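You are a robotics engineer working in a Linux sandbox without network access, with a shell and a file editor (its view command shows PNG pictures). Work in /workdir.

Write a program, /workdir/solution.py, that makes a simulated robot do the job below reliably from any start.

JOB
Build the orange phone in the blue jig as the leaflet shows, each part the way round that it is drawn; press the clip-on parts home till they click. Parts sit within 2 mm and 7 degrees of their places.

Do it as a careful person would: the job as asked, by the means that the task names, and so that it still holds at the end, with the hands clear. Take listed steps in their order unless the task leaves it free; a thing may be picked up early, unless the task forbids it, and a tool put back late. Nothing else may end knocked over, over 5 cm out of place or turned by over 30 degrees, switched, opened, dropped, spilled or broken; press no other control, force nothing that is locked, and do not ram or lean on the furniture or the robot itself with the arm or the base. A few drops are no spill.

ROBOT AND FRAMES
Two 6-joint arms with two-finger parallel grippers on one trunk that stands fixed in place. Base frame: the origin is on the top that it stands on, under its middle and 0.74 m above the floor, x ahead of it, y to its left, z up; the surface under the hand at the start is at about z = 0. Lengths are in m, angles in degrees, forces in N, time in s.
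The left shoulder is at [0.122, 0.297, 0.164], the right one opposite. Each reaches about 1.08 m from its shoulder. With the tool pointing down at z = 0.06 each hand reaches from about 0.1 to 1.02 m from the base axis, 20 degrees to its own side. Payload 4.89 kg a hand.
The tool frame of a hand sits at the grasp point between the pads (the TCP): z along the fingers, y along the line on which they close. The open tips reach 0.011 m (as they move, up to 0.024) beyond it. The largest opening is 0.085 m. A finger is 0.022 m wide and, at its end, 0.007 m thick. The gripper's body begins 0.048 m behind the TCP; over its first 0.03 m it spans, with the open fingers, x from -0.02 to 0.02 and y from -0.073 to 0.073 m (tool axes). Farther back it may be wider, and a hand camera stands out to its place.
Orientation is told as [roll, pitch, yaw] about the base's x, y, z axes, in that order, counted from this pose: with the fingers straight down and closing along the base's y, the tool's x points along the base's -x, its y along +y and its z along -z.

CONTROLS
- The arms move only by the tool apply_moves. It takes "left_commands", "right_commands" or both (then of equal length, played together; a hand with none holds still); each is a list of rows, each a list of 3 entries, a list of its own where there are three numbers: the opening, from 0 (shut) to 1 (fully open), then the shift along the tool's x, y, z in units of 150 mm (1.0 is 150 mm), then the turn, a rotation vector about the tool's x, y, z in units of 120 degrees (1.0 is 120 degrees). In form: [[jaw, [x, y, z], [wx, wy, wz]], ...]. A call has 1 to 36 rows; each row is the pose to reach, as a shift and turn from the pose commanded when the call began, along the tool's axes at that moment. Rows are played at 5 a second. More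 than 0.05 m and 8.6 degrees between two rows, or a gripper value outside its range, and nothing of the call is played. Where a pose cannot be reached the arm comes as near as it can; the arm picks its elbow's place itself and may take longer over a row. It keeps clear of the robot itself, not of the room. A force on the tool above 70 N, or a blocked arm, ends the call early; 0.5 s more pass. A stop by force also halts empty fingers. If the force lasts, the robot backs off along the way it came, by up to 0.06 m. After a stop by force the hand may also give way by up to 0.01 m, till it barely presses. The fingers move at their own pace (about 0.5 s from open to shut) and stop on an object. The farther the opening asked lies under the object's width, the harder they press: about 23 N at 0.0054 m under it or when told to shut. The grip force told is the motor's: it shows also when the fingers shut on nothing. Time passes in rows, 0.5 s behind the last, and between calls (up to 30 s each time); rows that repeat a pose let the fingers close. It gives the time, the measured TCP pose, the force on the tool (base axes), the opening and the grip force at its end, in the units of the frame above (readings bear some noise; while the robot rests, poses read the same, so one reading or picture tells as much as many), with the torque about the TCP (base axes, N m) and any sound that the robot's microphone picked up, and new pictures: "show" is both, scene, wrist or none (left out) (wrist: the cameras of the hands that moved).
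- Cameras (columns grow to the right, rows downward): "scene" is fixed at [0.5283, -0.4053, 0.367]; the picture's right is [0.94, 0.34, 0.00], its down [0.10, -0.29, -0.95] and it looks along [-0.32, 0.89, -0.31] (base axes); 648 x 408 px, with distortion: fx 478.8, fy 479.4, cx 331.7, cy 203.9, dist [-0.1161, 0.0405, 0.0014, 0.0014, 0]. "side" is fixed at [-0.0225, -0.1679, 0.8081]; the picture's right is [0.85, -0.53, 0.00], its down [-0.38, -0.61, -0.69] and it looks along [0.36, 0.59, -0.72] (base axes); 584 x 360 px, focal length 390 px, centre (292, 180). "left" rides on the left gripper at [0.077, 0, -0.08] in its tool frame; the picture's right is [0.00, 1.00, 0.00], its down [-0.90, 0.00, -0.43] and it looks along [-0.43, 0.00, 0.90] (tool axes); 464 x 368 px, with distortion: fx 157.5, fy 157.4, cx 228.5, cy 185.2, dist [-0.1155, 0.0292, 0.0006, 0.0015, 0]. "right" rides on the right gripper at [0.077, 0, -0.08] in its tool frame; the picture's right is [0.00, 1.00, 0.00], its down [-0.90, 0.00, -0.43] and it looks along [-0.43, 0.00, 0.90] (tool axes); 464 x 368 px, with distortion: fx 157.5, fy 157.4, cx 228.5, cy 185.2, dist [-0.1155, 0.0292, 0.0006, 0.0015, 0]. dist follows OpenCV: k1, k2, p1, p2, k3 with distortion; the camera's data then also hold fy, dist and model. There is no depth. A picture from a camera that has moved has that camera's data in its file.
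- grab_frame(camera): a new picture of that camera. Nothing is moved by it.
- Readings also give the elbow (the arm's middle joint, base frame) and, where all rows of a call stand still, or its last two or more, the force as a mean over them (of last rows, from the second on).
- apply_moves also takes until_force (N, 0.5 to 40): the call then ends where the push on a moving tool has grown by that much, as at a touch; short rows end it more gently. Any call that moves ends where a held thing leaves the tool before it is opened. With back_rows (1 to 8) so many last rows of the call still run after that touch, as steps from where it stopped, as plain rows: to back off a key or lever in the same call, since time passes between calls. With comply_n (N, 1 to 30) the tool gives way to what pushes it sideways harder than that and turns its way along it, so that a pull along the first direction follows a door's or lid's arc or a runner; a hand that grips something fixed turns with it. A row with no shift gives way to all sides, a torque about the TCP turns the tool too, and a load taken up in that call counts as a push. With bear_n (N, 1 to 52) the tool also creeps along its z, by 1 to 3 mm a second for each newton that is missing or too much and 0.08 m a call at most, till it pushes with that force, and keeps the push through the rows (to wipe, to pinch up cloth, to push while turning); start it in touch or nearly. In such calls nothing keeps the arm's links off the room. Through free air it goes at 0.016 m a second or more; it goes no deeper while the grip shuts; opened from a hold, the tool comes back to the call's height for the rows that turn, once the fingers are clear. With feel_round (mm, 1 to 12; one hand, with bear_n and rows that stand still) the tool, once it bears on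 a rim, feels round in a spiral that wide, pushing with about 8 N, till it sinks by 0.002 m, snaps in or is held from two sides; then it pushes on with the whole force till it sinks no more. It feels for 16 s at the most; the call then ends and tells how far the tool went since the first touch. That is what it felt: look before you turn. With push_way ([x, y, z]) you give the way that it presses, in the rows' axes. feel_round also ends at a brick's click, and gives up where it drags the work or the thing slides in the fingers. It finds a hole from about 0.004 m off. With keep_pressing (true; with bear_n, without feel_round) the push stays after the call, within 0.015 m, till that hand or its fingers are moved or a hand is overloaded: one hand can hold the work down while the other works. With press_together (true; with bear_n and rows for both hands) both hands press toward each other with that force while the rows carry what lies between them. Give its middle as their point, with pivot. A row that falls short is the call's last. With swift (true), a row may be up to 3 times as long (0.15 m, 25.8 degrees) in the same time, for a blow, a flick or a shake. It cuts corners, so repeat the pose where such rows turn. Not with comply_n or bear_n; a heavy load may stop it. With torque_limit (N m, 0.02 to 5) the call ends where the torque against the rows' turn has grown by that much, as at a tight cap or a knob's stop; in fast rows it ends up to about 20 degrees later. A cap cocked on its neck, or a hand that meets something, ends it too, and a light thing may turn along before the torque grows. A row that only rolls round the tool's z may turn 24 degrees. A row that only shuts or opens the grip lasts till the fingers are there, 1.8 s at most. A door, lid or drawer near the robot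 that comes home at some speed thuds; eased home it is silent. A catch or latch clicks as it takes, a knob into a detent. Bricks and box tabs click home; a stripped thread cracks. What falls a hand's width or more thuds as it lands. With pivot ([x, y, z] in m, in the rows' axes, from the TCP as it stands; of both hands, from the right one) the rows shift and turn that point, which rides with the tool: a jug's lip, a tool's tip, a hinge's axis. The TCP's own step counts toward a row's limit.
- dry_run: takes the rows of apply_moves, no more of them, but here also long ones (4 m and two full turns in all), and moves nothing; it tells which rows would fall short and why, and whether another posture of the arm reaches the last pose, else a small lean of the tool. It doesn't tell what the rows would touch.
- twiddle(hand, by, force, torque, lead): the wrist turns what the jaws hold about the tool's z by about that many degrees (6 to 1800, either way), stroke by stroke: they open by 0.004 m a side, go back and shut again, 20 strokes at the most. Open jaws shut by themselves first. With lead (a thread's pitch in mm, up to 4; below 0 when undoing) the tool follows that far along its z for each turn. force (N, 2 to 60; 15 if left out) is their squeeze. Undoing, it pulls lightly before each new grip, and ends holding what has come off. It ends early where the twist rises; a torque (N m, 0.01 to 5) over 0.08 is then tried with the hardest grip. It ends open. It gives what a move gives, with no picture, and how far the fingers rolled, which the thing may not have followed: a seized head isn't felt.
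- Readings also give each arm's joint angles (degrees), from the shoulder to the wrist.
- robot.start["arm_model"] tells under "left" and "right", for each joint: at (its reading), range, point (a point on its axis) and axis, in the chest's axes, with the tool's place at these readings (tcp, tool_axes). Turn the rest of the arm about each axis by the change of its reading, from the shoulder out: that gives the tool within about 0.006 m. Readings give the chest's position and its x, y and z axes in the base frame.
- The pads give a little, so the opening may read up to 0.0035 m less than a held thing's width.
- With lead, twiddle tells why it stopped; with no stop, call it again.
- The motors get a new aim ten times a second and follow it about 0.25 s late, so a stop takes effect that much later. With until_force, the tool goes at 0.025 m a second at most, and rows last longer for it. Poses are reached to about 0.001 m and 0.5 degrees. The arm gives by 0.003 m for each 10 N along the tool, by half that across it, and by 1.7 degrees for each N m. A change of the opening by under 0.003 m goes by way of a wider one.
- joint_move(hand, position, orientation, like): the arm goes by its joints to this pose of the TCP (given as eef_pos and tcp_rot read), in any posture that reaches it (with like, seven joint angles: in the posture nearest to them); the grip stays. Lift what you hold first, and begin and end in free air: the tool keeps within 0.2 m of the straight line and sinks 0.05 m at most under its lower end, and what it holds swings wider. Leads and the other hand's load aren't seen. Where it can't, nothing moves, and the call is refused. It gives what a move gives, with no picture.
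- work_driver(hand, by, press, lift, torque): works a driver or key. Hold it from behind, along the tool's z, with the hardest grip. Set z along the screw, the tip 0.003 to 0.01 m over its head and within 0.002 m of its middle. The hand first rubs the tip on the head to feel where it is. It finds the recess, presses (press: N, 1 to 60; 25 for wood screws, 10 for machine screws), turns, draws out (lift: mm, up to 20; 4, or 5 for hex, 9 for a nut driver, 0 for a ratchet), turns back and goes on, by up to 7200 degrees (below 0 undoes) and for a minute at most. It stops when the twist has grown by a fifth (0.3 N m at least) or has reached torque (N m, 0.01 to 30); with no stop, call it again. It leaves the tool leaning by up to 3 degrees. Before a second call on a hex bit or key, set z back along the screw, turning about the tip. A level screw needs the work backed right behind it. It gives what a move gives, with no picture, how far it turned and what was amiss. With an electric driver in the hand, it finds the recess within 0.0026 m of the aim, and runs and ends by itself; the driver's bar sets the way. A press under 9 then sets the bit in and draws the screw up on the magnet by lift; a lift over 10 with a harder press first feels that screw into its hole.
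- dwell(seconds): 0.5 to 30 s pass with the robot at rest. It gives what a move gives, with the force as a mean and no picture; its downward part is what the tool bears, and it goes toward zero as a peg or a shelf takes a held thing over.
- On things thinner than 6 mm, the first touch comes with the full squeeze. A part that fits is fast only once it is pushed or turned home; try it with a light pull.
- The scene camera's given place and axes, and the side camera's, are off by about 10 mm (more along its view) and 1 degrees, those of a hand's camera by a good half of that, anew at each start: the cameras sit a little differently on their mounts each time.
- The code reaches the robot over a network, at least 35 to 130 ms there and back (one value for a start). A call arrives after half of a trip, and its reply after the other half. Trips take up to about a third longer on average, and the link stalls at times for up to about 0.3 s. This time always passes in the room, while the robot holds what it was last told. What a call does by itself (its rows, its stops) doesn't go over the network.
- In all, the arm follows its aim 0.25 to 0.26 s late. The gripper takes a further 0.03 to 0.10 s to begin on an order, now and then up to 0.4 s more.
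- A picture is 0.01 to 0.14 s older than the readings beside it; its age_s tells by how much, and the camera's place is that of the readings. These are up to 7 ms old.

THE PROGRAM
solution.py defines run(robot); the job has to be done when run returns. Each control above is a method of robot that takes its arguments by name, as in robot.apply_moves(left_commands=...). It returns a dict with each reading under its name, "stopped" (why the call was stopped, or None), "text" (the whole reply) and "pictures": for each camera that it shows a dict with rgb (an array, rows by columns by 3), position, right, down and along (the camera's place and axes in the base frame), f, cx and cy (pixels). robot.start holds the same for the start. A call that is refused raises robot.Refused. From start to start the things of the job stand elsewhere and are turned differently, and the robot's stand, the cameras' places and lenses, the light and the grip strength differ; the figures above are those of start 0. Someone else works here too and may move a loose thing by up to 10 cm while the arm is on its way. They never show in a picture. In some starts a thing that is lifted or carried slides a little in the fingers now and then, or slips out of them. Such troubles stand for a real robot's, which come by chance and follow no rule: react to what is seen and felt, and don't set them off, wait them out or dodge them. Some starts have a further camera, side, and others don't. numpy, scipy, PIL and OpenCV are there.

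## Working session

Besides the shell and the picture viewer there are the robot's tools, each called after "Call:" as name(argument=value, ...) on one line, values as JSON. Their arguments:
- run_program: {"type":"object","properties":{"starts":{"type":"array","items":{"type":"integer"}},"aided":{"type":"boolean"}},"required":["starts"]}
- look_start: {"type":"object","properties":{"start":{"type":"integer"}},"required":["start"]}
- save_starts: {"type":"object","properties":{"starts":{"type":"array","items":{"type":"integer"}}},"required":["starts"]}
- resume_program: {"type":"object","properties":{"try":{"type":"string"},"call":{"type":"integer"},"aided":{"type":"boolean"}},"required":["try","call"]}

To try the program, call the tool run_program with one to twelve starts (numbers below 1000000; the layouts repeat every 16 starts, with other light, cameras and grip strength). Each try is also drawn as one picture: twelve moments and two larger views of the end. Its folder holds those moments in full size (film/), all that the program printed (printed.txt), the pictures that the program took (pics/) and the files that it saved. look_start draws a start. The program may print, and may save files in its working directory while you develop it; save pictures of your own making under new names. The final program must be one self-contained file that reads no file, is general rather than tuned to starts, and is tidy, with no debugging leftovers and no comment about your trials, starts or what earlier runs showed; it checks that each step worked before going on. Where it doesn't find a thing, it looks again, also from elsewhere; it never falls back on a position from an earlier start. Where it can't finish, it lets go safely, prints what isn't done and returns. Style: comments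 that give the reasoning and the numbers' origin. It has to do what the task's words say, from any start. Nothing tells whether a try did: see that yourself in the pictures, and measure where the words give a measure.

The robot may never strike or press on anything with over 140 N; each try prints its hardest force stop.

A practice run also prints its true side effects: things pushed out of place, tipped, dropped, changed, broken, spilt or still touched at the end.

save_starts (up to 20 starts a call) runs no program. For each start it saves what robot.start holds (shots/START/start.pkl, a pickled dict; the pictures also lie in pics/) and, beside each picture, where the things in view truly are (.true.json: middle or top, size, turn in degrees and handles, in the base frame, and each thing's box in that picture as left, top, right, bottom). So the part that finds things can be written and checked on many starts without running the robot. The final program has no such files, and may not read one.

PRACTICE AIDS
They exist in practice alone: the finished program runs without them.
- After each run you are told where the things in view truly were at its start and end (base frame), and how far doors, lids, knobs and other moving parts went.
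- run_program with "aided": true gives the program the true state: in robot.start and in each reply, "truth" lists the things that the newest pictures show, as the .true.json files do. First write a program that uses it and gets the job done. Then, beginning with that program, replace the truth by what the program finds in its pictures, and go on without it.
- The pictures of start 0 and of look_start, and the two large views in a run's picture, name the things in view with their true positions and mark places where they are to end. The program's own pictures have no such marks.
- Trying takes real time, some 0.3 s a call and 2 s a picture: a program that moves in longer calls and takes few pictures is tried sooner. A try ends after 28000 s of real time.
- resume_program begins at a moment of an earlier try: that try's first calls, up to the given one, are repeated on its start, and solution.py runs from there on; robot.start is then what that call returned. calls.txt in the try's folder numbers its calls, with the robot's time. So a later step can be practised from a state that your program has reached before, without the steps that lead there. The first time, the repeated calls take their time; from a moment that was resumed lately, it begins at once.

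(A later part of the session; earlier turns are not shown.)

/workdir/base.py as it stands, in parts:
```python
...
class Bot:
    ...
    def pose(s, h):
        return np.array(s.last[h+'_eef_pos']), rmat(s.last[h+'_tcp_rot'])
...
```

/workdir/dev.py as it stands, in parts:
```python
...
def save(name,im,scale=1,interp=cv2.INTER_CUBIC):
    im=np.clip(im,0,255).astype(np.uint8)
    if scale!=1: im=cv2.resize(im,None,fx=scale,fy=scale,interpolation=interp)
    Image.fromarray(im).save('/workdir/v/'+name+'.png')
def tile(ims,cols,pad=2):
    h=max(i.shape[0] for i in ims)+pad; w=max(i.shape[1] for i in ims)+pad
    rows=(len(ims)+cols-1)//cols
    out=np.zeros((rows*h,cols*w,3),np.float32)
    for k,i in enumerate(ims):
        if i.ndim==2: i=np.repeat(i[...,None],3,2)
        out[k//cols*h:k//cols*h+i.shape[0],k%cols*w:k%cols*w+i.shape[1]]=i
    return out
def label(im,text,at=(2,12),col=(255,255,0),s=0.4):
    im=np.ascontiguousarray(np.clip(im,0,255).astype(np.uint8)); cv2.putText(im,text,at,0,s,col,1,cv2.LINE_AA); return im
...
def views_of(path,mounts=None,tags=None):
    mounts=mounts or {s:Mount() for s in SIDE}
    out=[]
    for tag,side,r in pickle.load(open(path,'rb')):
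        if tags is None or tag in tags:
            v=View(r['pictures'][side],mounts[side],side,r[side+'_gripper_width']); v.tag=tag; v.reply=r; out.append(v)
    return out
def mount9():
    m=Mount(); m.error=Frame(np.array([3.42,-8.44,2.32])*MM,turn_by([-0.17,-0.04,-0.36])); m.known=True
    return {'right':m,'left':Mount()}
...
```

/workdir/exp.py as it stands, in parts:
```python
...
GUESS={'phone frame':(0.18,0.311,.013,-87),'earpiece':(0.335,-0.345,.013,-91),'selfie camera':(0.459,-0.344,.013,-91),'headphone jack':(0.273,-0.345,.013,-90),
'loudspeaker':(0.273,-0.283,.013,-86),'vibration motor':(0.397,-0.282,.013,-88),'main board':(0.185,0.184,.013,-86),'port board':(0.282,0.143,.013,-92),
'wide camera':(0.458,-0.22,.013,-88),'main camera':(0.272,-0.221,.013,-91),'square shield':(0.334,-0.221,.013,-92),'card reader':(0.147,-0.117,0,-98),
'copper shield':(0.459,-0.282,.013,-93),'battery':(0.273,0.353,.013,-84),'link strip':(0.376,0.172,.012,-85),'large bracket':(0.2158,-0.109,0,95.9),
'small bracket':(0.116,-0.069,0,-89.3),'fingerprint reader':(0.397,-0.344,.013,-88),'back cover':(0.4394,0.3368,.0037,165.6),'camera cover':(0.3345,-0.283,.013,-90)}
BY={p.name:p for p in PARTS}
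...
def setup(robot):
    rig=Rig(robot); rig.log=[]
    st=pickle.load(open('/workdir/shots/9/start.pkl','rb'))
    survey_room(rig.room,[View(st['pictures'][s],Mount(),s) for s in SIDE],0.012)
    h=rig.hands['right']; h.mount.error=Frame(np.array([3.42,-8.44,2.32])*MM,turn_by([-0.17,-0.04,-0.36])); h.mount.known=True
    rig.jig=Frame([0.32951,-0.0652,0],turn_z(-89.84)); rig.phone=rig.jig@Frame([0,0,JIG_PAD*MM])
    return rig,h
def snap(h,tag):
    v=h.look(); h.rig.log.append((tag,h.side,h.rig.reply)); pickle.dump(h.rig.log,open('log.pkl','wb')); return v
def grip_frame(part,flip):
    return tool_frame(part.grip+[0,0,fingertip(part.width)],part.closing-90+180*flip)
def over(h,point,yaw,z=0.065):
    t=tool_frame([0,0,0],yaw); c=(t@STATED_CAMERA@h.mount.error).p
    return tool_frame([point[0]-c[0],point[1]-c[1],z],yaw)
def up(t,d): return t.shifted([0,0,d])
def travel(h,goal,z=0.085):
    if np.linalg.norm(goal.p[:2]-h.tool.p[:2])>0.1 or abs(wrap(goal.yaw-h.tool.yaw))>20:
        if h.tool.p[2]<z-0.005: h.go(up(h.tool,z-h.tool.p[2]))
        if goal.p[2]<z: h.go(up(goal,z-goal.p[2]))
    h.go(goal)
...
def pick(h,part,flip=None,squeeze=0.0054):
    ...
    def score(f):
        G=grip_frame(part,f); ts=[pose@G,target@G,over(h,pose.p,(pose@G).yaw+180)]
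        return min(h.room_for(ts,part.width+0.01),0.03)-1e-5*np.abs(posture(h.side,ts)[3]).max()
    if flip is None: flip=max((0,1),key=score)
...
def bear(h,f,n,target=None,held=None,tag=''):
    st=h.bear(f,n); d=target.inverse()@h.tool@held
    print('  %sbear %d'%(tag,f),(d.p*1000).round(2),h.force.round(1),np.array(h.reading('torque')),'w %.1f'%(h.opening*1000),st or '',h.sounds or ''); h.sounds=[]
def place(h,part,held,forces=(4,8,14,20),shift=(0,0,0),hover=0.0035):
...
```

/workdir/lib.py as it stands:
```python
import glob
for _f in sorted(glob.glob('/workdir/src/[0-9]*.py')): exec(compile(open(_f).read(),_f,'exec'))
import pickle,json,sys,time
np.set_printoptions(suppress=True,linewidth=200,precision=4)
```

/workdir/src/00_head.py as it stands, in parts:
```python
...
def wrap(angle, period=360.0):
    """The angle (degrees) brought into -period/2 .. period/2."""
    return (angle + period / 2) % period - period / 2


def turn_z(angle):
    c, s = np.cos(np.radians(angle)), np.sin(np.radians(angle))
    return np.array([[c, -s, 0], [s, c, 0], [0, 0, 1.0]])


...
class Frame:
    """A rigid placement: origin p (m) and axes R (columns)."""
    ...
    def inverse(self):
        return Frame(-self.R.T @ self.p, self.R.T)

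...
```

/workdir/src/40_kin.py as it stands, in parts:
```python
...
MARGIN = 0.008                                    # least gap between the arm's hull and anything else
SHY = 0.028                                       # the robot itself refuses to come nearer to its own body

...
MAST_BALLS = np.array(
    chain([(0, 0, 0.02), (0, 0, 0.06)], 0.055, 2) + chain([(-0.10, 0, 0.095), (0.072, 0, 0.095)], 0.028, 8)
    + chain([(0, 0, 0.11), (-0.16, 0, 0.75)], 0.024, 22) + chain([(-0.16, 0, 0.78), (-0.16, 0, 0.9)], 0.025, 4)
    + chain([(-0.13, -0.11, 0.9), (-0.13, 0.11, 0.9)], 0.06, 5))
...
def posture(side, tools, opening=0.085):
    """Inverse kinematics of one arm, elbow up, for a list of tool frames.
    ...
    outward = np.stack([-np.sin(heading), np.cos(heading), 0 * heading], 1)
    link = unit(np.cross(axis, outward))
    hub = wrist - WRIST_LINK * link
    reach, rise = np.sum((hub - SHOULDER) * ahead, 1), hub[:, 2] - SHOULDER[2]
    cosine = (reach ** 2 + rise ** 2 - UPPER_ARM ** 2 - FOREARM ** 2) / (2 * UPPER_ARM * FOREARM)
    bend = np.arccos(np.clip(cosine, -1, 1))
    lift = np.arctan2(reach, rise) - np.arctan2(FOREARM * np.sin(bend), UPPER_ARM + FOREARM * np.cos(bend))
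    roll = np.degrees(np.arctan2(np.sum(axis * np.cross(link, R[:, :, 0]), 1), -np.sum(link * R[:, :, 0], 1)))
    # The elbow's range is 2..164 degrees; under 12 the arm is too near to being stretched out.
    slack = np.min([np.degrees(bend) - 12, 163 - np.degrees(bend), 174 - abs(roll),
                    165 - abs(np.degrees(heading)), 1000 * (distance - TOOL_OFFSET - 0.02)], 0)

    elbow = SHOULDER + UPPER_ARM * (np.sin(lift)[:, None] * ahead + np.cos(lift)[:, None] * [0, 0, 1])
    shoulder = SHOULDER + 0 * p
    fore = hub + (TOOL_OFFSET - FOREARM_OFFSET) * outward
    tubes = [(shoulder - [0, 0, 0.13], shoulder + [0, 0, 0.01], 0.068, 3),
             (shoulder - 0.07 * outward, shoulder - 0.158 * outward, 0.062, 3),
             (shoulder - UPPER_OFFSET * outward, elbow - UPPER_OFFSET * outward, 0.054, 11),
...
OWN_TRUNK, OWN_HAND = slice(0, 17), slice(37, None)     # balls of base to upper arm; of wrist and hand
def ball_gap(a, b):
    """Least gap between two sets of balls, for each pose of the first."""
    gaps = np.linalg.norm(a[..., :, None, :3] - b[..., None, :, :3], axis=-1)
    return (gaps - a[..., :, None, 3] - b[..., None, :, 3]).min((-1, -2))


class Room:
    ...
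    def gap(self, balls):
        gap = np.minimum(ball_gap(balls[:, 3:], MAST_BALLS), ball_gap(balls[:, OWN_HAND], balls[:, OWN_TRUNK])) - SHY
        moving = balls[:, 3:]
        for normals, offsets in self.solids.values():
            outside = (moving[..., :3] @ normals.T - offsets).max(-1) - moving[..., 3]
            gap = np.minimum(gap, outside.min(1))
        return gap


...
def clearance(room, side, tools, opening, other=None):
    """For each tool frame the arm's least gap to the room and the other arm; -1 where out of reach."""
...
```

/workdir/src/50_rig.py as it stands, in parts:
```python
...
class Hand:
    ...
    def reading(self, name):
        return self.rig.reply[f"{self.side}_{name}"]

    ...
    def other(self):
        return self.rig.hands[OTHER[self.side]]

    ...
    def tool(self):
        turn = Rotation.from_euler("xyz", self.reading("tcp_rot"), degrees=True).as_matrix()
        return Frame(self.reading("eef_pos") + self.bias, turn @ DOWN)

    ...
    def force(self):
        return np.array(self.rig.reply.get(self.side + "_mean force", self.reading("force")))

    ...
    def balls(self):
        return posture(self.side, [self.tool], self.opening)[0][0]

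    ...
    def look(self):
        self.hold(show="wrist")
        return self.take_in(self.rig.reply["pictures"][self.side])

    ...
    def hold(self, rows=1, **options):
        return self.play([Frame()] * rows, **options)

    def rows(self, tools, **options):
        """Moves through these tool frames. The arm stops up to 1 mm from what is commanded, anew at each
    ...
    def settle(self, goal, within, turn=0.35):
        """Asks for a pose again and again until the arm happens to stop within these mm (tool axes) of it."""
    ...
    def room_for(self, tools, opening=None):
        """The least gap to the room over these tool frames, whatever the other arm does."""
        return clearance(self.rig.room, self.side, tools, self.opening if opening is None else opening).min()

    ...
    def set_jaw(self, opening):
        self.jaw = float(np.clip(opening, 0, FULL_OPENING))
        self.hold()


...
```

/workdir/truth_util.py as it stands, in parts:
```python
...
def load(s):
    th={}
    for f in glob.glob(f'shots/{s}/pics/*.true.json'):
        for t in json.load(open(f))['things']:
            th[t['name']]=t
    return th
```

```bash
cd /workdir && python - <<'EOF'
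from dev import *
import re
out,LB=pickle.load(open('runs/014_start9/dry.pkl','rb'))
for tag,n,tools,text in out:
    m=re.search(r'\(row (\d+): ([^;]*);',text)
    if not m: print(tag,'free'); continue
    k=int(m[1])-n-1
    if k<1: print(tag,'early',k,m[2]); continue
    t=Frame((tools[k][0]+tools[k-1][0])/2,tools[k][1]); B,slack,_,_=posture('right',[t],0.068); B=B[0]
    O,idx={'left':(LB,slice(3,None)),'mast':(MAST_BALLS,slice(3,None)),'own':(B[OWN_TRUNK],OWN_HAND)}[tag]
    G=np.linalg.norm(B[idx,None,:3]-O[None,:,:3],axis=-1)-B[idx,None,3]-O[None,:,3]
    i,j=np.unravel_index(G.argmin(),G.shape)
    print(tag,t.p[:2].round(3),round(wrap(t.yaw+180)),'%.0f'%(G.min()*1000),i+idx.start,j,'sl%.0f'%slack[0],m[2][19:34],end=' | ')
print(len(B))
EOF
```

```text
left [0.204 0.337] -90 38 48 1 sl15 the robot's bod | left [0.209 0.334] -45 9 50 1 sl59 the other arm | left [0.198 0.34 ] 0 11 50 1 sl58 the other arm | left [0.198 0.34 ] 45 27 58 1 sl58 the robot's bod | left [0.204 0.337] 90 38 49 1 sl58 the robot's bod | left [0.177 0.352] 135 -4 52 1 sl56 the other arm | left early -2 joint 6 at its end (1 is at the shoulder)
left early -3 joint 6 at its end (1 is at the shoulder)
left [0.147 0.316] -90 2 50 1 sl11 the other arm | left [0.174 0.284] -45 10 50 1 sl59 the other arm | left [0.151 0.312] 0 16 50 3 sl66 the robot's bod | left [0.174 0.284] 45 43 58 1 sl72 the robot's bod | left [0.147 0.316] 90 11 52 1 sl65 the robot's bod | left [0.147 0.316] 135 -7 52 1 sl65 the other arm | left early -2 joint 6 at its end (1 is at the shoulder)
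left early -3 joint 6 at its end (1 is at the shoulder)
left [0.119 0.258] -90 12 50 1 sl10 the other arm | left [0.119 0.258] -45 8 50 3 sl55 the other arm | left [0.119 0.258] 0 34 50 4 sl73 the robot's bod | left [0.115 0.27 ] 45 30 49 1 sl75 the robot's bod | left [0.106 0.293] 90 -2 52 1 sl71 the other arm | left [0.106 0.293] 135 0 52 3 sl71 the other arm | left early -2 joint 6 at its end (1 is at the shoulder)
left early -3 joint 6 at its end (1 is at the shoulder)
mast [0.037 0.064] -90 -19 52 8 sl7 the robot's bod | mast [0.054 0.093] -45 -11 55 1 sl43 the robot's bod | mast [0.047 0.081] 0 -16 55 1 sl41 the robot's bod | mast [0.054 0.093] 45 -8 50 10 sl43 the robot's bod | mast [0.037 0.064] 90 -17 50 8 sl38 the robot's bod | mast [0.054 0.093] 135 -11 58 1 sl43 the robot's bod | mast early -2 joint 6 at its end (1 is at the shoulder)
mast early -3 joint 6 at its end (1 is at the shoulder)
mast [0.094 0.034] -90 -20 47 9 sl15 the robot's bod | mast [0.094 0.034] -45 -38 48 9 sl34 the robot's bod | mast [0.082 0.03 ] 0 -34 48 9 sl33 the robot's bod | mast free
mast [0.094 0.034] 90 -20 47 9 sl34 the robot's bod | mast [0.094 0.034] 135 -38 49 9 sl34 the robot's bod | mast early -2 joint 6 at its end (1 is at the shoulder)
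mast early -3 joint 6 at its end (1 is at the shoulder)
mast [ 0.101 -0.037] -90 -14 47 9 sl20 the robot's bod | mast free
mast [ 0.088 -0.032] 0 -32 49 9 sl24 the robot's bod | mast [ 0.094 -0.034] 45 -38 49 9 sl24 the robot's bod | mast [ 0.101 -0.037] 90 -14 47 9 sl23 the robot's bod | mast free
mast early -2 joint 6 at its end (1 is at the shoulder)
own [ 0.298 -0.42 ] -180 19 37 8 sl3 the robot's bod | own [ 0.243 -0.42 ] -180 13 54 5 sl15 the robot's bod | own [ 0.298 -0.42 ] -135 19 37 8 sl3 the robot's bod | own [ 0.262 -0.42 ] -135 28 55 5 sl16 the robot's bod | own [ 0.304 -0.42 ] -90 23 37 8 sl4 the robot's bod | own [ 0.243 -0.42 ] -90 16 54 4 sl15 the robot's bod | own [ 0.304 -0.42 ] -45 23 37 8 sl4 the robot's bod | own [ 0.243 -0.42 ] -45 8 50 4 sl15 the robot's bod | own [ 0.304 -0.42 ] 0 23 37 8 sl4 the robot's bod | own [ 0.243 -0.42 ] 0 13 57 5 sl15 the robot's bod | own [ 0.298 -0.42 ] 45 19 37 8 sl3 the robot's bod | own [ 0.262 -0.42 ] 45 28 58 5 sl16 the robot's bod | own [ 0.298 -0.42 ] 90 19 37 8 sl3 the robot's bod | own [ 0.243 -0.42 ] 90 16 57 4 sl15 the robot's bod | own [ 0.298 -0.42 ] 135 19 37 8 sl3 the robot's bod | own [ 0.256 -0.42 ] 135 36 52 4 sl-4 (1 is at the sh | own early -2 joint 6 at its end (1 is at the shoulder)
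own early -2 joint 6 at its end (1 is at the shoulder)
own [ 0.228 -0.252] -135 19 37 8 sl3 the robot's bod | own [ 0.19 -0.29] -135 13 54 5 sl15 the robot's bod | own [ 0.228 -0.252] -90 19 37 8 sl3 the robot's bod | own [ 0.203 -0.277] -90 28 55 5 sl16 the robot's bod | own [ 0.228 -0.252] -45 19 37 8 sl3 the robot's bod | own [ 0.19 -0.29] -45 16 54 4 sl15 the robot's bod | own [ 0.228 -0.252] 0 19 37 8 sl3 the robot's bod | own [ 0.19 -0.29] 0 8 50 4 sl15 the robot's bod | own [ 0.228 -0.252] 45 19 37 8 sl3 the robot's bod | own [ 0.19 -0.29] 45 13 57 5 sl15 the robot's bod | own [ 0.228 -0.252] 90 19 37 8 sl3 the robot's bod | own [ 0.203 -0.277] 90 28 58 5 sl16 the robot's bod | own [ 0.228 -0.252] 135 19 37 8 sl3 the robot's bod | own [ 0.19 -0.29] 135 16 57 4 sl15 the robot's bod | own early -2 joint 6 at its end (1 is at the shoulder)
own early -3 joint 6 at its end (1 is at the shoulder)
own [ 0.093 -0.233] -90 17 54 5 sl15 the robot's bod | own [ 0.095 -0.221] -45 27 55 4 sl16 the robot's bod | own [ 0.09  -0.251] 0 3 50 5 sl15 the robot's bod | own [ 0.092 -0.239] 45 7 50 4 sl15 the robot's bod | own [ 0.093 -0.233] 90 17 57 5 sl15 the robot's bod | own [ 0.095 -0.221] 135 27 58 4 sl16 the robot's bod | 59
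```

```bash
cd /workdir && python - <<'EOF'
s=open('src/40_kin.py').read()
s=s.replace("gap = np.minimum(ball_gap(balls[:, 3:], MAST_BALLS), ball_gap(balls[:, OWN_HAND], balls[:, OWN_TRUNK])) - SHY","gap = np.minimum(ball_gap(balls[:, 3:], MAST_BALLS), ball_gap(balls[:, OWN_HAND], balls[:, OWN_TRUNK]) - SHY)")
s=s.replace("SHY = 0.028 ","SHY = 0.016 ")
s=s.replace("163 - np.degrees(bend)","158.5 - np.degrees(bend)")
s=s.replace("# The elbow's range is 2..164 degrees; under 12 the arm is too near to being stretched out.","# Bent by under 12 degrees the elbow is too near to stretched; past 159 the wrist nears the upper arm.")
open('src/40_kin.py','w').write(s)
s=open('exp.py').read()
s=s.replace("return min(h.room_for(ts,part.width+0.01),0.03)","return min(clearance(h.rig.room,h.side,ts,part.width+0.01,h.other.balls[:3]).min(),0.03)")
open('exp.py','w').write(s)
EOF
cat > solution.py <<'EOF'
exec(open('/workdir/exp.py').read())
def run(robot):
    rig,h=setup(robot)
    for part in PARTS[:4]:
        held=pick(h,part); place(h,part,held,hover=0.008 if part is PARTS[0] else 0.0035)
EOF
```

```text
(no output)
```

Call:
run_program(starts=[9])

```text
start 9: the program crashed; ended at 178 s after 140 calls; force stops 0; side effects: none; picture: runs/015_start9/film.png
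truly, at the start (base frame, m): phone frame middle [0.18, 0.311, 0.017], turned -87.0 degrees; earpiece middle [0.335, -0.345, 0.016], turned -91.0 degrees; selfie camera middle [0.459, -0.344, 0.016], turned -91.0 degrees; headphone jack middle [0.273, -0.345, 0.016], turned -90.0 degrees; loudspeaker middle [0.273, -0.283, 0.016], turned -86.0 degrees; vibration motor middle [0.397, -0.282, 0.015], turned -88.0 degrees; green main board middle [0.185, 0.184, 0.015], turned -86.0 degrees; blue port board middle [0.282, 0.143, 0.015], turned -92.0 degrees; teal battery middle [0.273, 0.353, 0.016], turned -84.0 degrees; fingerprint reader middle [0.397, -0.344, 0.015], turned -92.0 degrees; main camera middle [0.272, -0.221, 0.016], turned -91.0 degrees; wide camera middle [0.458, -0.22, 0.016], turned -88.0 degrees; square shield middle [0.334, -0.221, 0.015], turned -92.0 degrees; copper shield middle [0.459, -0.282, 0.015], turned -93.0 degrees; card reader middle [0.147, -0.117, 0.002], turned 81.0 degrees; orange link strip middle [0.376, 0.172, 0.013], turned -85.0 degrees
truly, at the end (base frame, m): phone frame middle [0.33, -0.065, 0.02], turned -90.0 degrees; earpiece middle [0.335, -0.344, 0.016], turned -91.0 degrees; selfie camera middle [0.449, -0.391, 0.003], turned -111.0 degrees; headphone jack middle [0.273, -0.345, 0.016], turned -90.0 degrees; loudspeaker middle [0.273, -0.283, 0.016], turned -86.0 degrees; vibration motor middle [0.397, -0.282, 0.015], turned -88.0 degrees; green main board middle [0.185, 0.184, 0.015], turned -86.0 degrees; blue port board middle [0.282, 0.143, 0.015], turned -92.0 degrees; teal battery middle [0.273, 0.353, 0.016], turned -84.0 degrees; fingerprint reader middle [0.397, -0.344, 0.015], turned -92.0 degrees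; main camera middle [0.272, -0.221, 0.016], turned -91.0 degrees; wide camera middle [0.458, -0.22, 0.016], turned -88.0 degrees; square shield middle [0.334, -0.221, 0.015], turned -92.0 degrees; copper shield middle [0.459, -0.282, 0.015], turned -93.0 degrees; card reader middle [0.147, -0.117, 0.002], turned 81.0 degrees; orange link strip middle [0.376, 0.172, 0.013], turned -85.0 degrees
] -90.53 t0.00 [0.95 0.58]
  settle 5 miss [-0.21  0.44  0.09] [ 0.6  0.3 -0.8]
  grip 0.0 14.6 [-0.36 -0.08  4.48] []
  inhand earpiece lifted [ 0. -0.  0.] [-0. -0. -0.] expl 0.00 shown 0.00 w 4.2
  inhand earpiece hover [0. 0. 0.] [ 0. -0. -0.] expl 0.00 shown 0.00 w 4.2
  settle 11 [ 0.14 -0.02  3.51] [ 0.   0.1 -0.3]
  bear 2 [-0.61 -0.02 -1.29] [-0.  -0.   0.8] [-0.02  0.   -0.02] w 4.2  
  bear 4 [-0.56  0.08 -1.39] [-0.5  0.3  3.7] [-0.01 -0.02  0.01] w 3.2  
  bear 8 [-0.01  0.23 -1.79] [-1.2 -1.9  7.4] [-0.03  0.01 -0.03] w 0.0  
  bear 14 [-0.21  0.28 -1.89] [-0.2 -2.4 12. ] [-0.05  0.   -0.03] w 0.0  
  bear 20 [-0.31  0.32 -1.99] [-1.4 -4.4 19.3] [-0.1   0.02 -0.03] w 0.0  
  bear 2 [-0.31 -0.02 -1.39] [ 0.9 -0.8  4.1] [-0.08 -0.03  0.03] w 4.0 stopped in row 4 (right hand): the held thing left the tool; the commanded pose is now the measured one 
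  placed [ 0.09 -0.03 -2.97] -0.25 t0.02 [0.27 0.2 ] 
selfie camera flip 0 0.022
  seen [ 459.07 -343.75   13.01] -91.69 t0.00 | [ 459.11 -343.75   12.71] -91.06 t0.00 [0.77 0.68]
  settle 10 miss [ 0.11 -0.14  0.27] [-0.3 -0.3 -0.7]
  grip 10.0 15.2 [ 0.03 -0.04 -0.16] []
  inhand selfie camera lifted [-0. -0.  0.] [ 0. -0.  0.] expl 0.00 shown 0.00 w 2.6
  inhand selfie camera hover [-0.  0.  0.] [ 0.  0. -0.] expl 0.00 shown 0.00 w 2.6
  settle 11 [-0.04 -0.02  3.75] [ 0.1 -0.3  0.6]
  bear 2 [-0.44 -0.12 -0.95] [ 0.1 -0.1  1.1] [ 0.02  0.03 -0.02] w 2.0  
  bear 4 [-0.3  -0.17 -1.05] [-0.2 -0.4  3.8] [-0.01  0.03  0.  ] w 0.8  
  bear 8 [-0.4  -0.07 -1.15] [-0.8 -1.2  6.6] [-0.05  0.07  0.02] w 0.8  
  bear 14 [-0.5   0.13 -1.35] [-1.9 -2.1 13. ] [-0.1   0.1   0.03] w 0.8  
  bear 20 [-0.5   0.09 -1.44] [-3.6 -3.5 19.9] [-0.11  0.16 -0.03] w 0.8  
  bear 2 [-0.3   0.03 -0.85] [-0.5 -0.2  4.6] [0. 0. 0.] w 2.0  
  placed [ 0.2   0.45 -3.99] -0.11 t0.01 [0.33 0.43] 
headphone jack flip 1 -1.0
Traceback (most recent call last):
  File "solution.py", line 5, in run
    held=pick(h,part); place(h,part,held,hover=0.008 if part is PARTS[0] else 0.0035)
  File "<string>", line 44, in pick
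  File "/workdir/src/50_rig.py", line 133, in go
    raise Trouble(f"no clear way for the {self.side} arm to {goal.p.round(3)}")
<run_path>.Trouble: no clear way for the right arm to [ 0.27  -0.346  0.062]
```

```bash
cd /workdir && head -16 runs/015_start9/printed.txt; python - <<'EOF'
from dev import *
V=views_of('runs/015_start9/log.pkl',mount9())
print([v.tag for v in V])
ims=[]
for v in V:
    if v.tag.split()[-1] in('near','lifted','hover'):
        ims.append(label(v.image[110:300,130:330]*1.3,v.tag))
save('a',tile(ims,5),1.6)
EOF
```

```text
phone frame flip 0 0.013
  seen [179.67 311.11  12.34] -87.25 t0.01 | [179.77 311.12  12.29] -87.23 t0.11 [0.83 0.77]
  settle 11 miss [-0.54  0.58 -0.07] [ 0.1 -0.2  0.3]
  grip 61.800000000000004 13.7 [ 0.1  -0.37  0.25] []
  inhand phone frame lifted [-0.26  0.21 -0.22] [-1.  -0.1  0.2] expl 0.78 shown 0.96 w 61.8
  inhand phone frame hover [ 0.01  0.29 -0.49] [-1.   0.   0.2] expl 0.64 shown 0.96 w 61.8
  settle 6 [0.3  0.01 7.65] [ 0.4  1.1 -0.1]
  bear 2 [ 0.1  -0.22 -0.65] [0.2 0.1 0.1] [-0.03  0.06  0.04] w 61.8  
  bear 4 [ 0.1  -0.12 -0.75] [ 0.4 -0.1  3.2] [-0.01  0.09  0.01] w 61.8  
  bear 8 [ 0.    0.28 -1.65] [-0.8 -0.6  6.4] [-0.03  0.09 -0.02] w 61.8  
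  bear 14 [-0.5   0.18 -4.55] [-0.5 -0.8  9.2] [-0.01 -0.04 -0.01] w 61.8  
  bear 20 [ 0.2   0.04 -7.65] [-2.5 -1.8 15.4] [-0.1   0.15 -0.03] w 61.8  
  bear 2 [ 0.3   0.04 -7.45] [ 0.5 -0.1  3.9] [-0.01 -0.06 -0.07] w 61.8  
  placed [ 0.35 -0.06 -0.71] 0.05 t0.08 [0.7  0.52] 
earpiece flip 1 0.03
  seen [ 334.87 -344.98   13.  ] -90.47 t0.00 | [ 334.87 -344.96   12.63] -90.53 t0.00 [0.95 0.58]
['phone frame top', 'phone frame near', 'phone frame lifted', 'phone frame hover', 'phone frame left', 'phone frame placed', 'earpiece top', 'earpiece near', 'earpiece lifted', 'earpiece hover', 'earpiece left', 'earpiece placed', 'selfie camera top', 'selfie camera near', 'selfie camera lifted', 'selfie camera hover', 'selfie camera left', 'selfie camera placed', 'headphone jack top']
```

View /workdir/v/a.png

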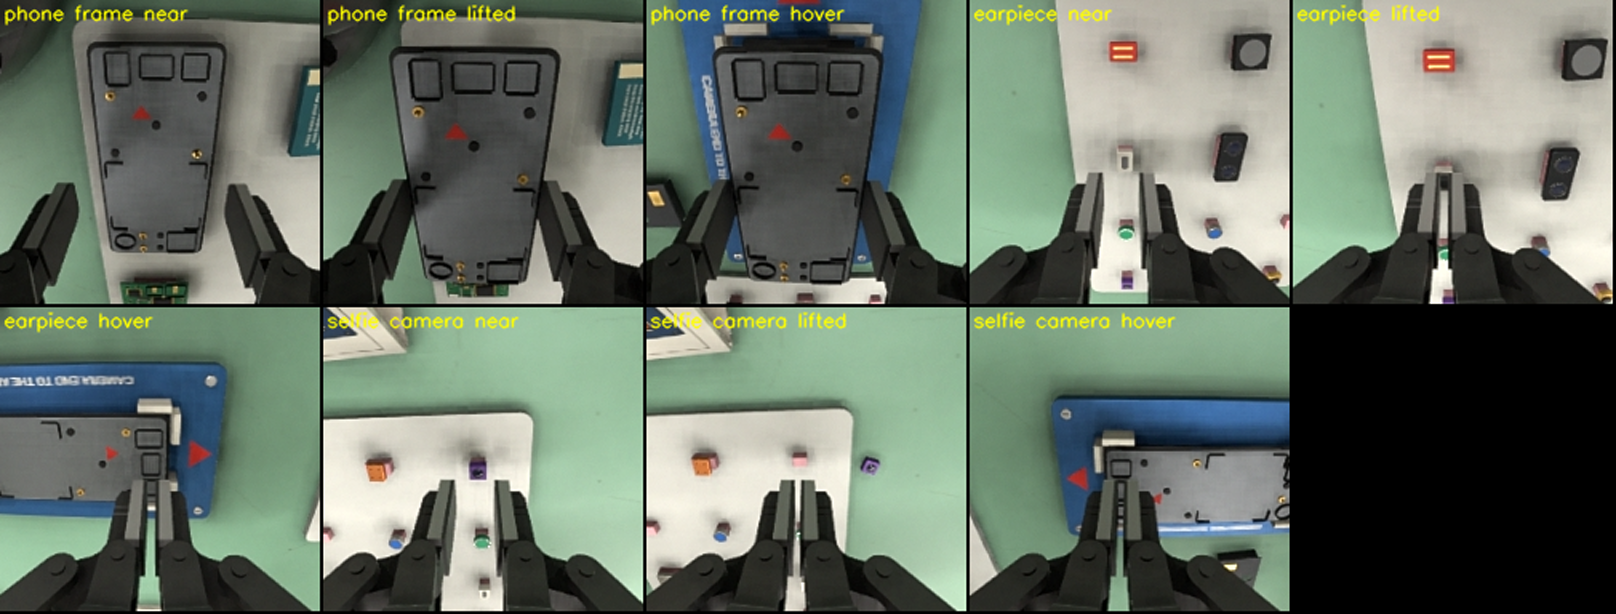

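```bash
cd /workdir && cat > solution.py <<'EOF'
exec(open('/workdir/exp.py').read())
def trial(h,part,top,depth,squeeze,pose,pre=0.006):
    part.grip=np.array([0,0,top-depth])*MM
    G=max((grip_frame(part,f) for f in (0,1)),key=lambda G:min(h.room_for([pose@G]),0.02)-1e-5*abs(wrap((pose@G).yaw-h.tool.yaw)))
    h.jaw=part.width+pre; travel(h,over(h,pose.p,(pose@G).yaw+180)); v=h.look()
    p,cs=fit([v],part.shape,pose,(3*MM,0.01*MM,0.01,5 if part.symmetry else 0.01))
    if cs[0].explained<0.5: print(' lost',cs[0].explained); return None
    h.go(up(p@G,0.02)); h.go(up(p@G,0.004)); h.settle(p@G,(0.8,0.5,0.15)); z=((p@G).inverse()@h.tool).p[2]*1000
    h.set_jaw(part.width-squeeze*MM); a=(h.opening*1000,h.reading('gripper_force'),h.force[2])
    h.hold(2); b=(h.opening*1000,h.reading('gripper_force'),h.force[2])
    low=h.aim
    st=h.rows([up(low,0.003),up(low,0.008),up(low,0.015)]); c=(h.opening*1000,h.reading('gripper_force'))
    v=snap(h,'%s %.1f %.1f'%(part.name,depth+z,squeeze))
    print(part.name[:8],'d %.1f sq %.1f'%(depth+z,squeeze),'w%.1f f%.1f z%.1f'%a,'| w%.1f f%.1f z%.1f'%b,'| w%.1f f%.1f'%c,st or '')
    if abs(c[0]-b[0])>0.6 or c[0]<part.width*1000-squeeze+0.2:
        h.jaw=part.width+pre; h.rows([up(h.aim,0.01)]); return p
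    h.go(up(low,0.003)); h.settle(up(low,0.002),(0.4,0.4,0.6)); h.bear(2,6); h.set_jaw(part.width+pre); h.rows([up(h.aim,0.005),up(h.aim,0.02)])
    return p
def run(robot):
    rig,h=setup(robot)
    for name,top in (('main camera',4.5),('square shield',3.7),('earpiece',5),('selfie camera',4.7),('vibration motor',4.5),('copper shield',3.7)):
        part=BY[name]; g=GUESS[name]; pose=Frame(g[:3],turn_z(g[3]))
        for depth,sq in ((3.3,1.5),(2.5,1.5),(1.8,1.5),(1.2,1.5),(3.3,3),(2.5,3),(1.8,3)):
            try: pose=trial(h,part,top,depth,sq,pose)
            except Trouble as e: print(e); break
            if pose is None: break
EOF
```

```text
(no output)
```

Call:
run_program(starts=[9])

```text
start 9: the program ran to its end; ended at 681 s after 701 calls; force stops 0; side effects: none; picture: runs/016_start9/film.png
truly, at the start (base frame, m): phone frame middle [0.18, 0.311, 0.017], turned -87.0 degrees; earpiece middle [0.335, -0.345, 0.016], turned -91.0 degrees; selfie camera middle [0.459, -0.344, 0.016], turned -91.0 degrees; headphone jack middle [0.273, -0.345, 0.016], turned -90.0 degrees; loudspeaker middle [0.273, -0.283, 0.016], turned -86.0 degrees; vibration motor middle [0.397, -0.282, 0.015], turned -88.0 degrees; green main board middle [0.185, 0.184, 0.015], turned -86.0 degrees; blue port board middle [0.282, 0.143, 0.015], turned -92.0 degrees; teal battery middle [0.273, 0.353, 0.016], turned -84.0 degrees; fingerprint reader middle [0.397, -0.344, 0.015], turned -92.0 degrees; main camera middle [0.272, -0.221, 0.016], turned -91.0 degrees; wide camera middle [0.458, -0.22, 0.016], turned -88.0 degrees; square shield middle [0.334, -0.221, 0.015], turned -92.0 degrees; copper shield middle [0.459, -0.282, 0.015], turned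 -93.0 degrees; card reader middle [0.147, -0.117, 0.002], turned 81.0 degrees; orange link strip middle [0.376, 0.172, 0.013], turned -85.0 degrees
truly, at the end (base frame, m): phone frame middle [0.18, 0.311, 0.017], turned -87.0 degrees; earpiece middle [0.336, -0.345, 0.016], turned -91.0 degrees; selfie camera middle [0.462, -0.344, 0.016], turned -91.0 degrees; headphone jack middle [0.274, -0.345, 0.016], turned -91.0 degrees; loudspeaker middle [0.273, -0.283, 0.016], turned -86.0 degrees; vibration motor middle [0.397, -0.282, 0.015], turned -89.0 degrees; green main board middle [0.185, 0.184, 0.015], turned -86.0 degrees; blue port board middle [0.282, 0.143, 0.015], turned -92.0 degrees; teal battery middle [0.273, 0.353, 0.016], turned -84.0 degrees; fingerprint reader middle [0.398, -0.344, 0.015], turned -92.0 degrees; main camera middle [0.273, -0.223, 0.016], turned -89.0 degrees; wide camera middle [0.459, -0.22, 0.016], turned -88.0 degrees; square shield middle [0.333, -0.22, 0.015], turned -89.0 degrees; copper shield middle [0.459, -0.282, 0.015], turned -93.0 degrees; card reader middle [0.147, -0.117, 0.002], turned 81.0 degrees; orange link strip middle [0.376, 0.172, 0.013], turned -85.0 degrees
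main cam d 3.3 sq 1.5 w14.2 f3.3 z0.2 | w14.2 f3.3 z0.2 | w14.2 f2.9 
main cam d 2.5 sq 1.5 w13.9 f5.1 z0.4 | w13.9 f4.8 z0.9 | w13.9 f4.2 
main cam d 1.7 sq 1.5 w12.4 f1.2 z2.3 | w12.4 f1.2 z3.1 | w11.4 f0.2 
main cam d 1.1 sq 1.5 w11.5 f0.4 z0.8 | w11.5 f0.3 z1.2 | w11.5 f0.0 
main cam d 3.1 sq 3.0 w13.8 f10.5 z0.3 | w13.8 f10.0 z0.1 | w13.8 f9.4 
main cam d 2.7 sq 3.0 w14.1 f9.7 z-0.2 | w14.1 f10.3 z-0.4 | w14.1 f10.0 
main cam d 2.0 sq 3.0 w10.7 f0.7 z3.1 | w10.7 f1.4 z4.7 | w10.2 f0.1 
square s d 3.2 sq 1.5 w18.0 f4.7 z0.0 | w18.0 f4.5 z0.1 | w18.0 f4.8 
square s d 2.4 sq 1.5 w18.1 f4.4 z0.3 | w18.1 f4.2 z-0.0 | w18.1 f4.3 
square s d 1.8 sq 1.5 w16.2 f1.2 z2.0 | w16.2 f0.8 z3.4 | w15.8 f0.0 
square s d 1.3 sq 1.5 w16.5 f1.1 z1.3 | w16.5 f0.4 z2.0 | w15.6 f0.1 
square s d 3.3 sq 3.0 w18.1 f9.6 z-0.2 | w18.1 f10.3 z-0.1 | w18.1 f9.1 
square s d 2.5 sq 3.0 w17.8 f9.3 z0.3 | w17.8 f9.3 z0.2 | w17.8 f9.4 
square s d 1.5 sq 3.0 w14.9 f0.3 z3.0 | w14.9 f0.2 z3.7 | w14.4 f0.1 
no clear way for the right arm to [ 0.251 -0.34   0.065]
selfie c d 3.4 sq 1.5 w10.0 f6.0 z-0.1 | w10.0 f5.9 z0.3 | w10.0 f6.1 
selfie c d 2.4 sq 1.5 w10.3 f5.6 z-0.0 | w10.3 f5.1 z0.3 | w10.3 f5.5 
selfie c d 1.7 sq 1.5 w7.6 f0.3 z1.4 | w7.6 f0.2 z2.7 | w7.6 f0.1 
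selfie c d 1.0 sq 1.5 w9.0 f0.0 z0.1 | w8.5 f0.2 z0.8 | w8.5 f0.1 
selfie c d 3.4 sq 3.0 w10.2 f9.5 z0.1 | w10.2 f8.8 z0.4 | w10.2 f9.3 
selfie c d 2.6 sq 3.0 w9.8 f14.6 z0.2 | w9.8 f14.2 z0.1 | w9.8 f14.2 
selfie c d 2.0 sq 3.0 w6.7 f0.6 z3.8 | w6.7 f0.4 z3.8 | w6.7 f0.2 
vibratio d 3.0 sq 1.5 w11.0 f10.3 z0.4 | w11.0 f10.5 z-0.1 | w11.0 f10.7 
vibratio d 2.4 sq 1.5 w9.8 f0.5 z3.1 | w9.8 f0.7 z2.2 | w9.8 f0.0 
vibratio d 1.9 sq 1.5 w8.3 f0.7 z2.2 | w8.3 f0.1 z2.4 | w8.3 f0.0 
vibratio d 1.2 sq 1.5 w9.4 f0.2 z0.7 | w9.4 f0.1 z1.2 | w9.4 f0.1 
vibratio d 3.4 sq 3.0 w11.1 f11.6 z0.0 | w11.1 f11.8 z0.0 | w11.1 f11.5 
vibratio d 2.6 sq 3.0 w7.3 f0.0 z4.7 | w7.3 f0.0 z5.3 | w7.3 f0.0 
vibratio d 1.9 sq 3.0 w6.9 f0.4 z3.4 | w6.9 f0.3 z4.3 | w6.9 f0.0 
no clear way for the right arm to [ 0.542 -0.29   0.085]
```

```bash
cd /workdir; ls; wc -l src/*.py *.py
```

```text
ba0.py
base.py
dev.py
exp.py
fake.py
geo.py
leaf.py
leaf2.py
lib.py
models0.py
ortho0.py
pics
runs
shapefit.py
shots
solution.py
src
start0
truth_util.py
v
   68 src/00_head.py
   94 src/10_view.py
   61 src/20_room.py
  155 src/30_fit.py
  122 src/35_parts.py
  200 src/40_kin.py
  165 src/50_rig.py
   30 ba0.py
   22 base.py
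   68 dev.py
   77 exp.py
   18 fake.py
   26 geo.py
    7 leaf.py
   24 leaf2.py
    4 lib.py
   82 models0.py
   23 ortho0.py
   45 shapefit.py
   26 solution.py
    7 truth_util.py
 1324 total
```

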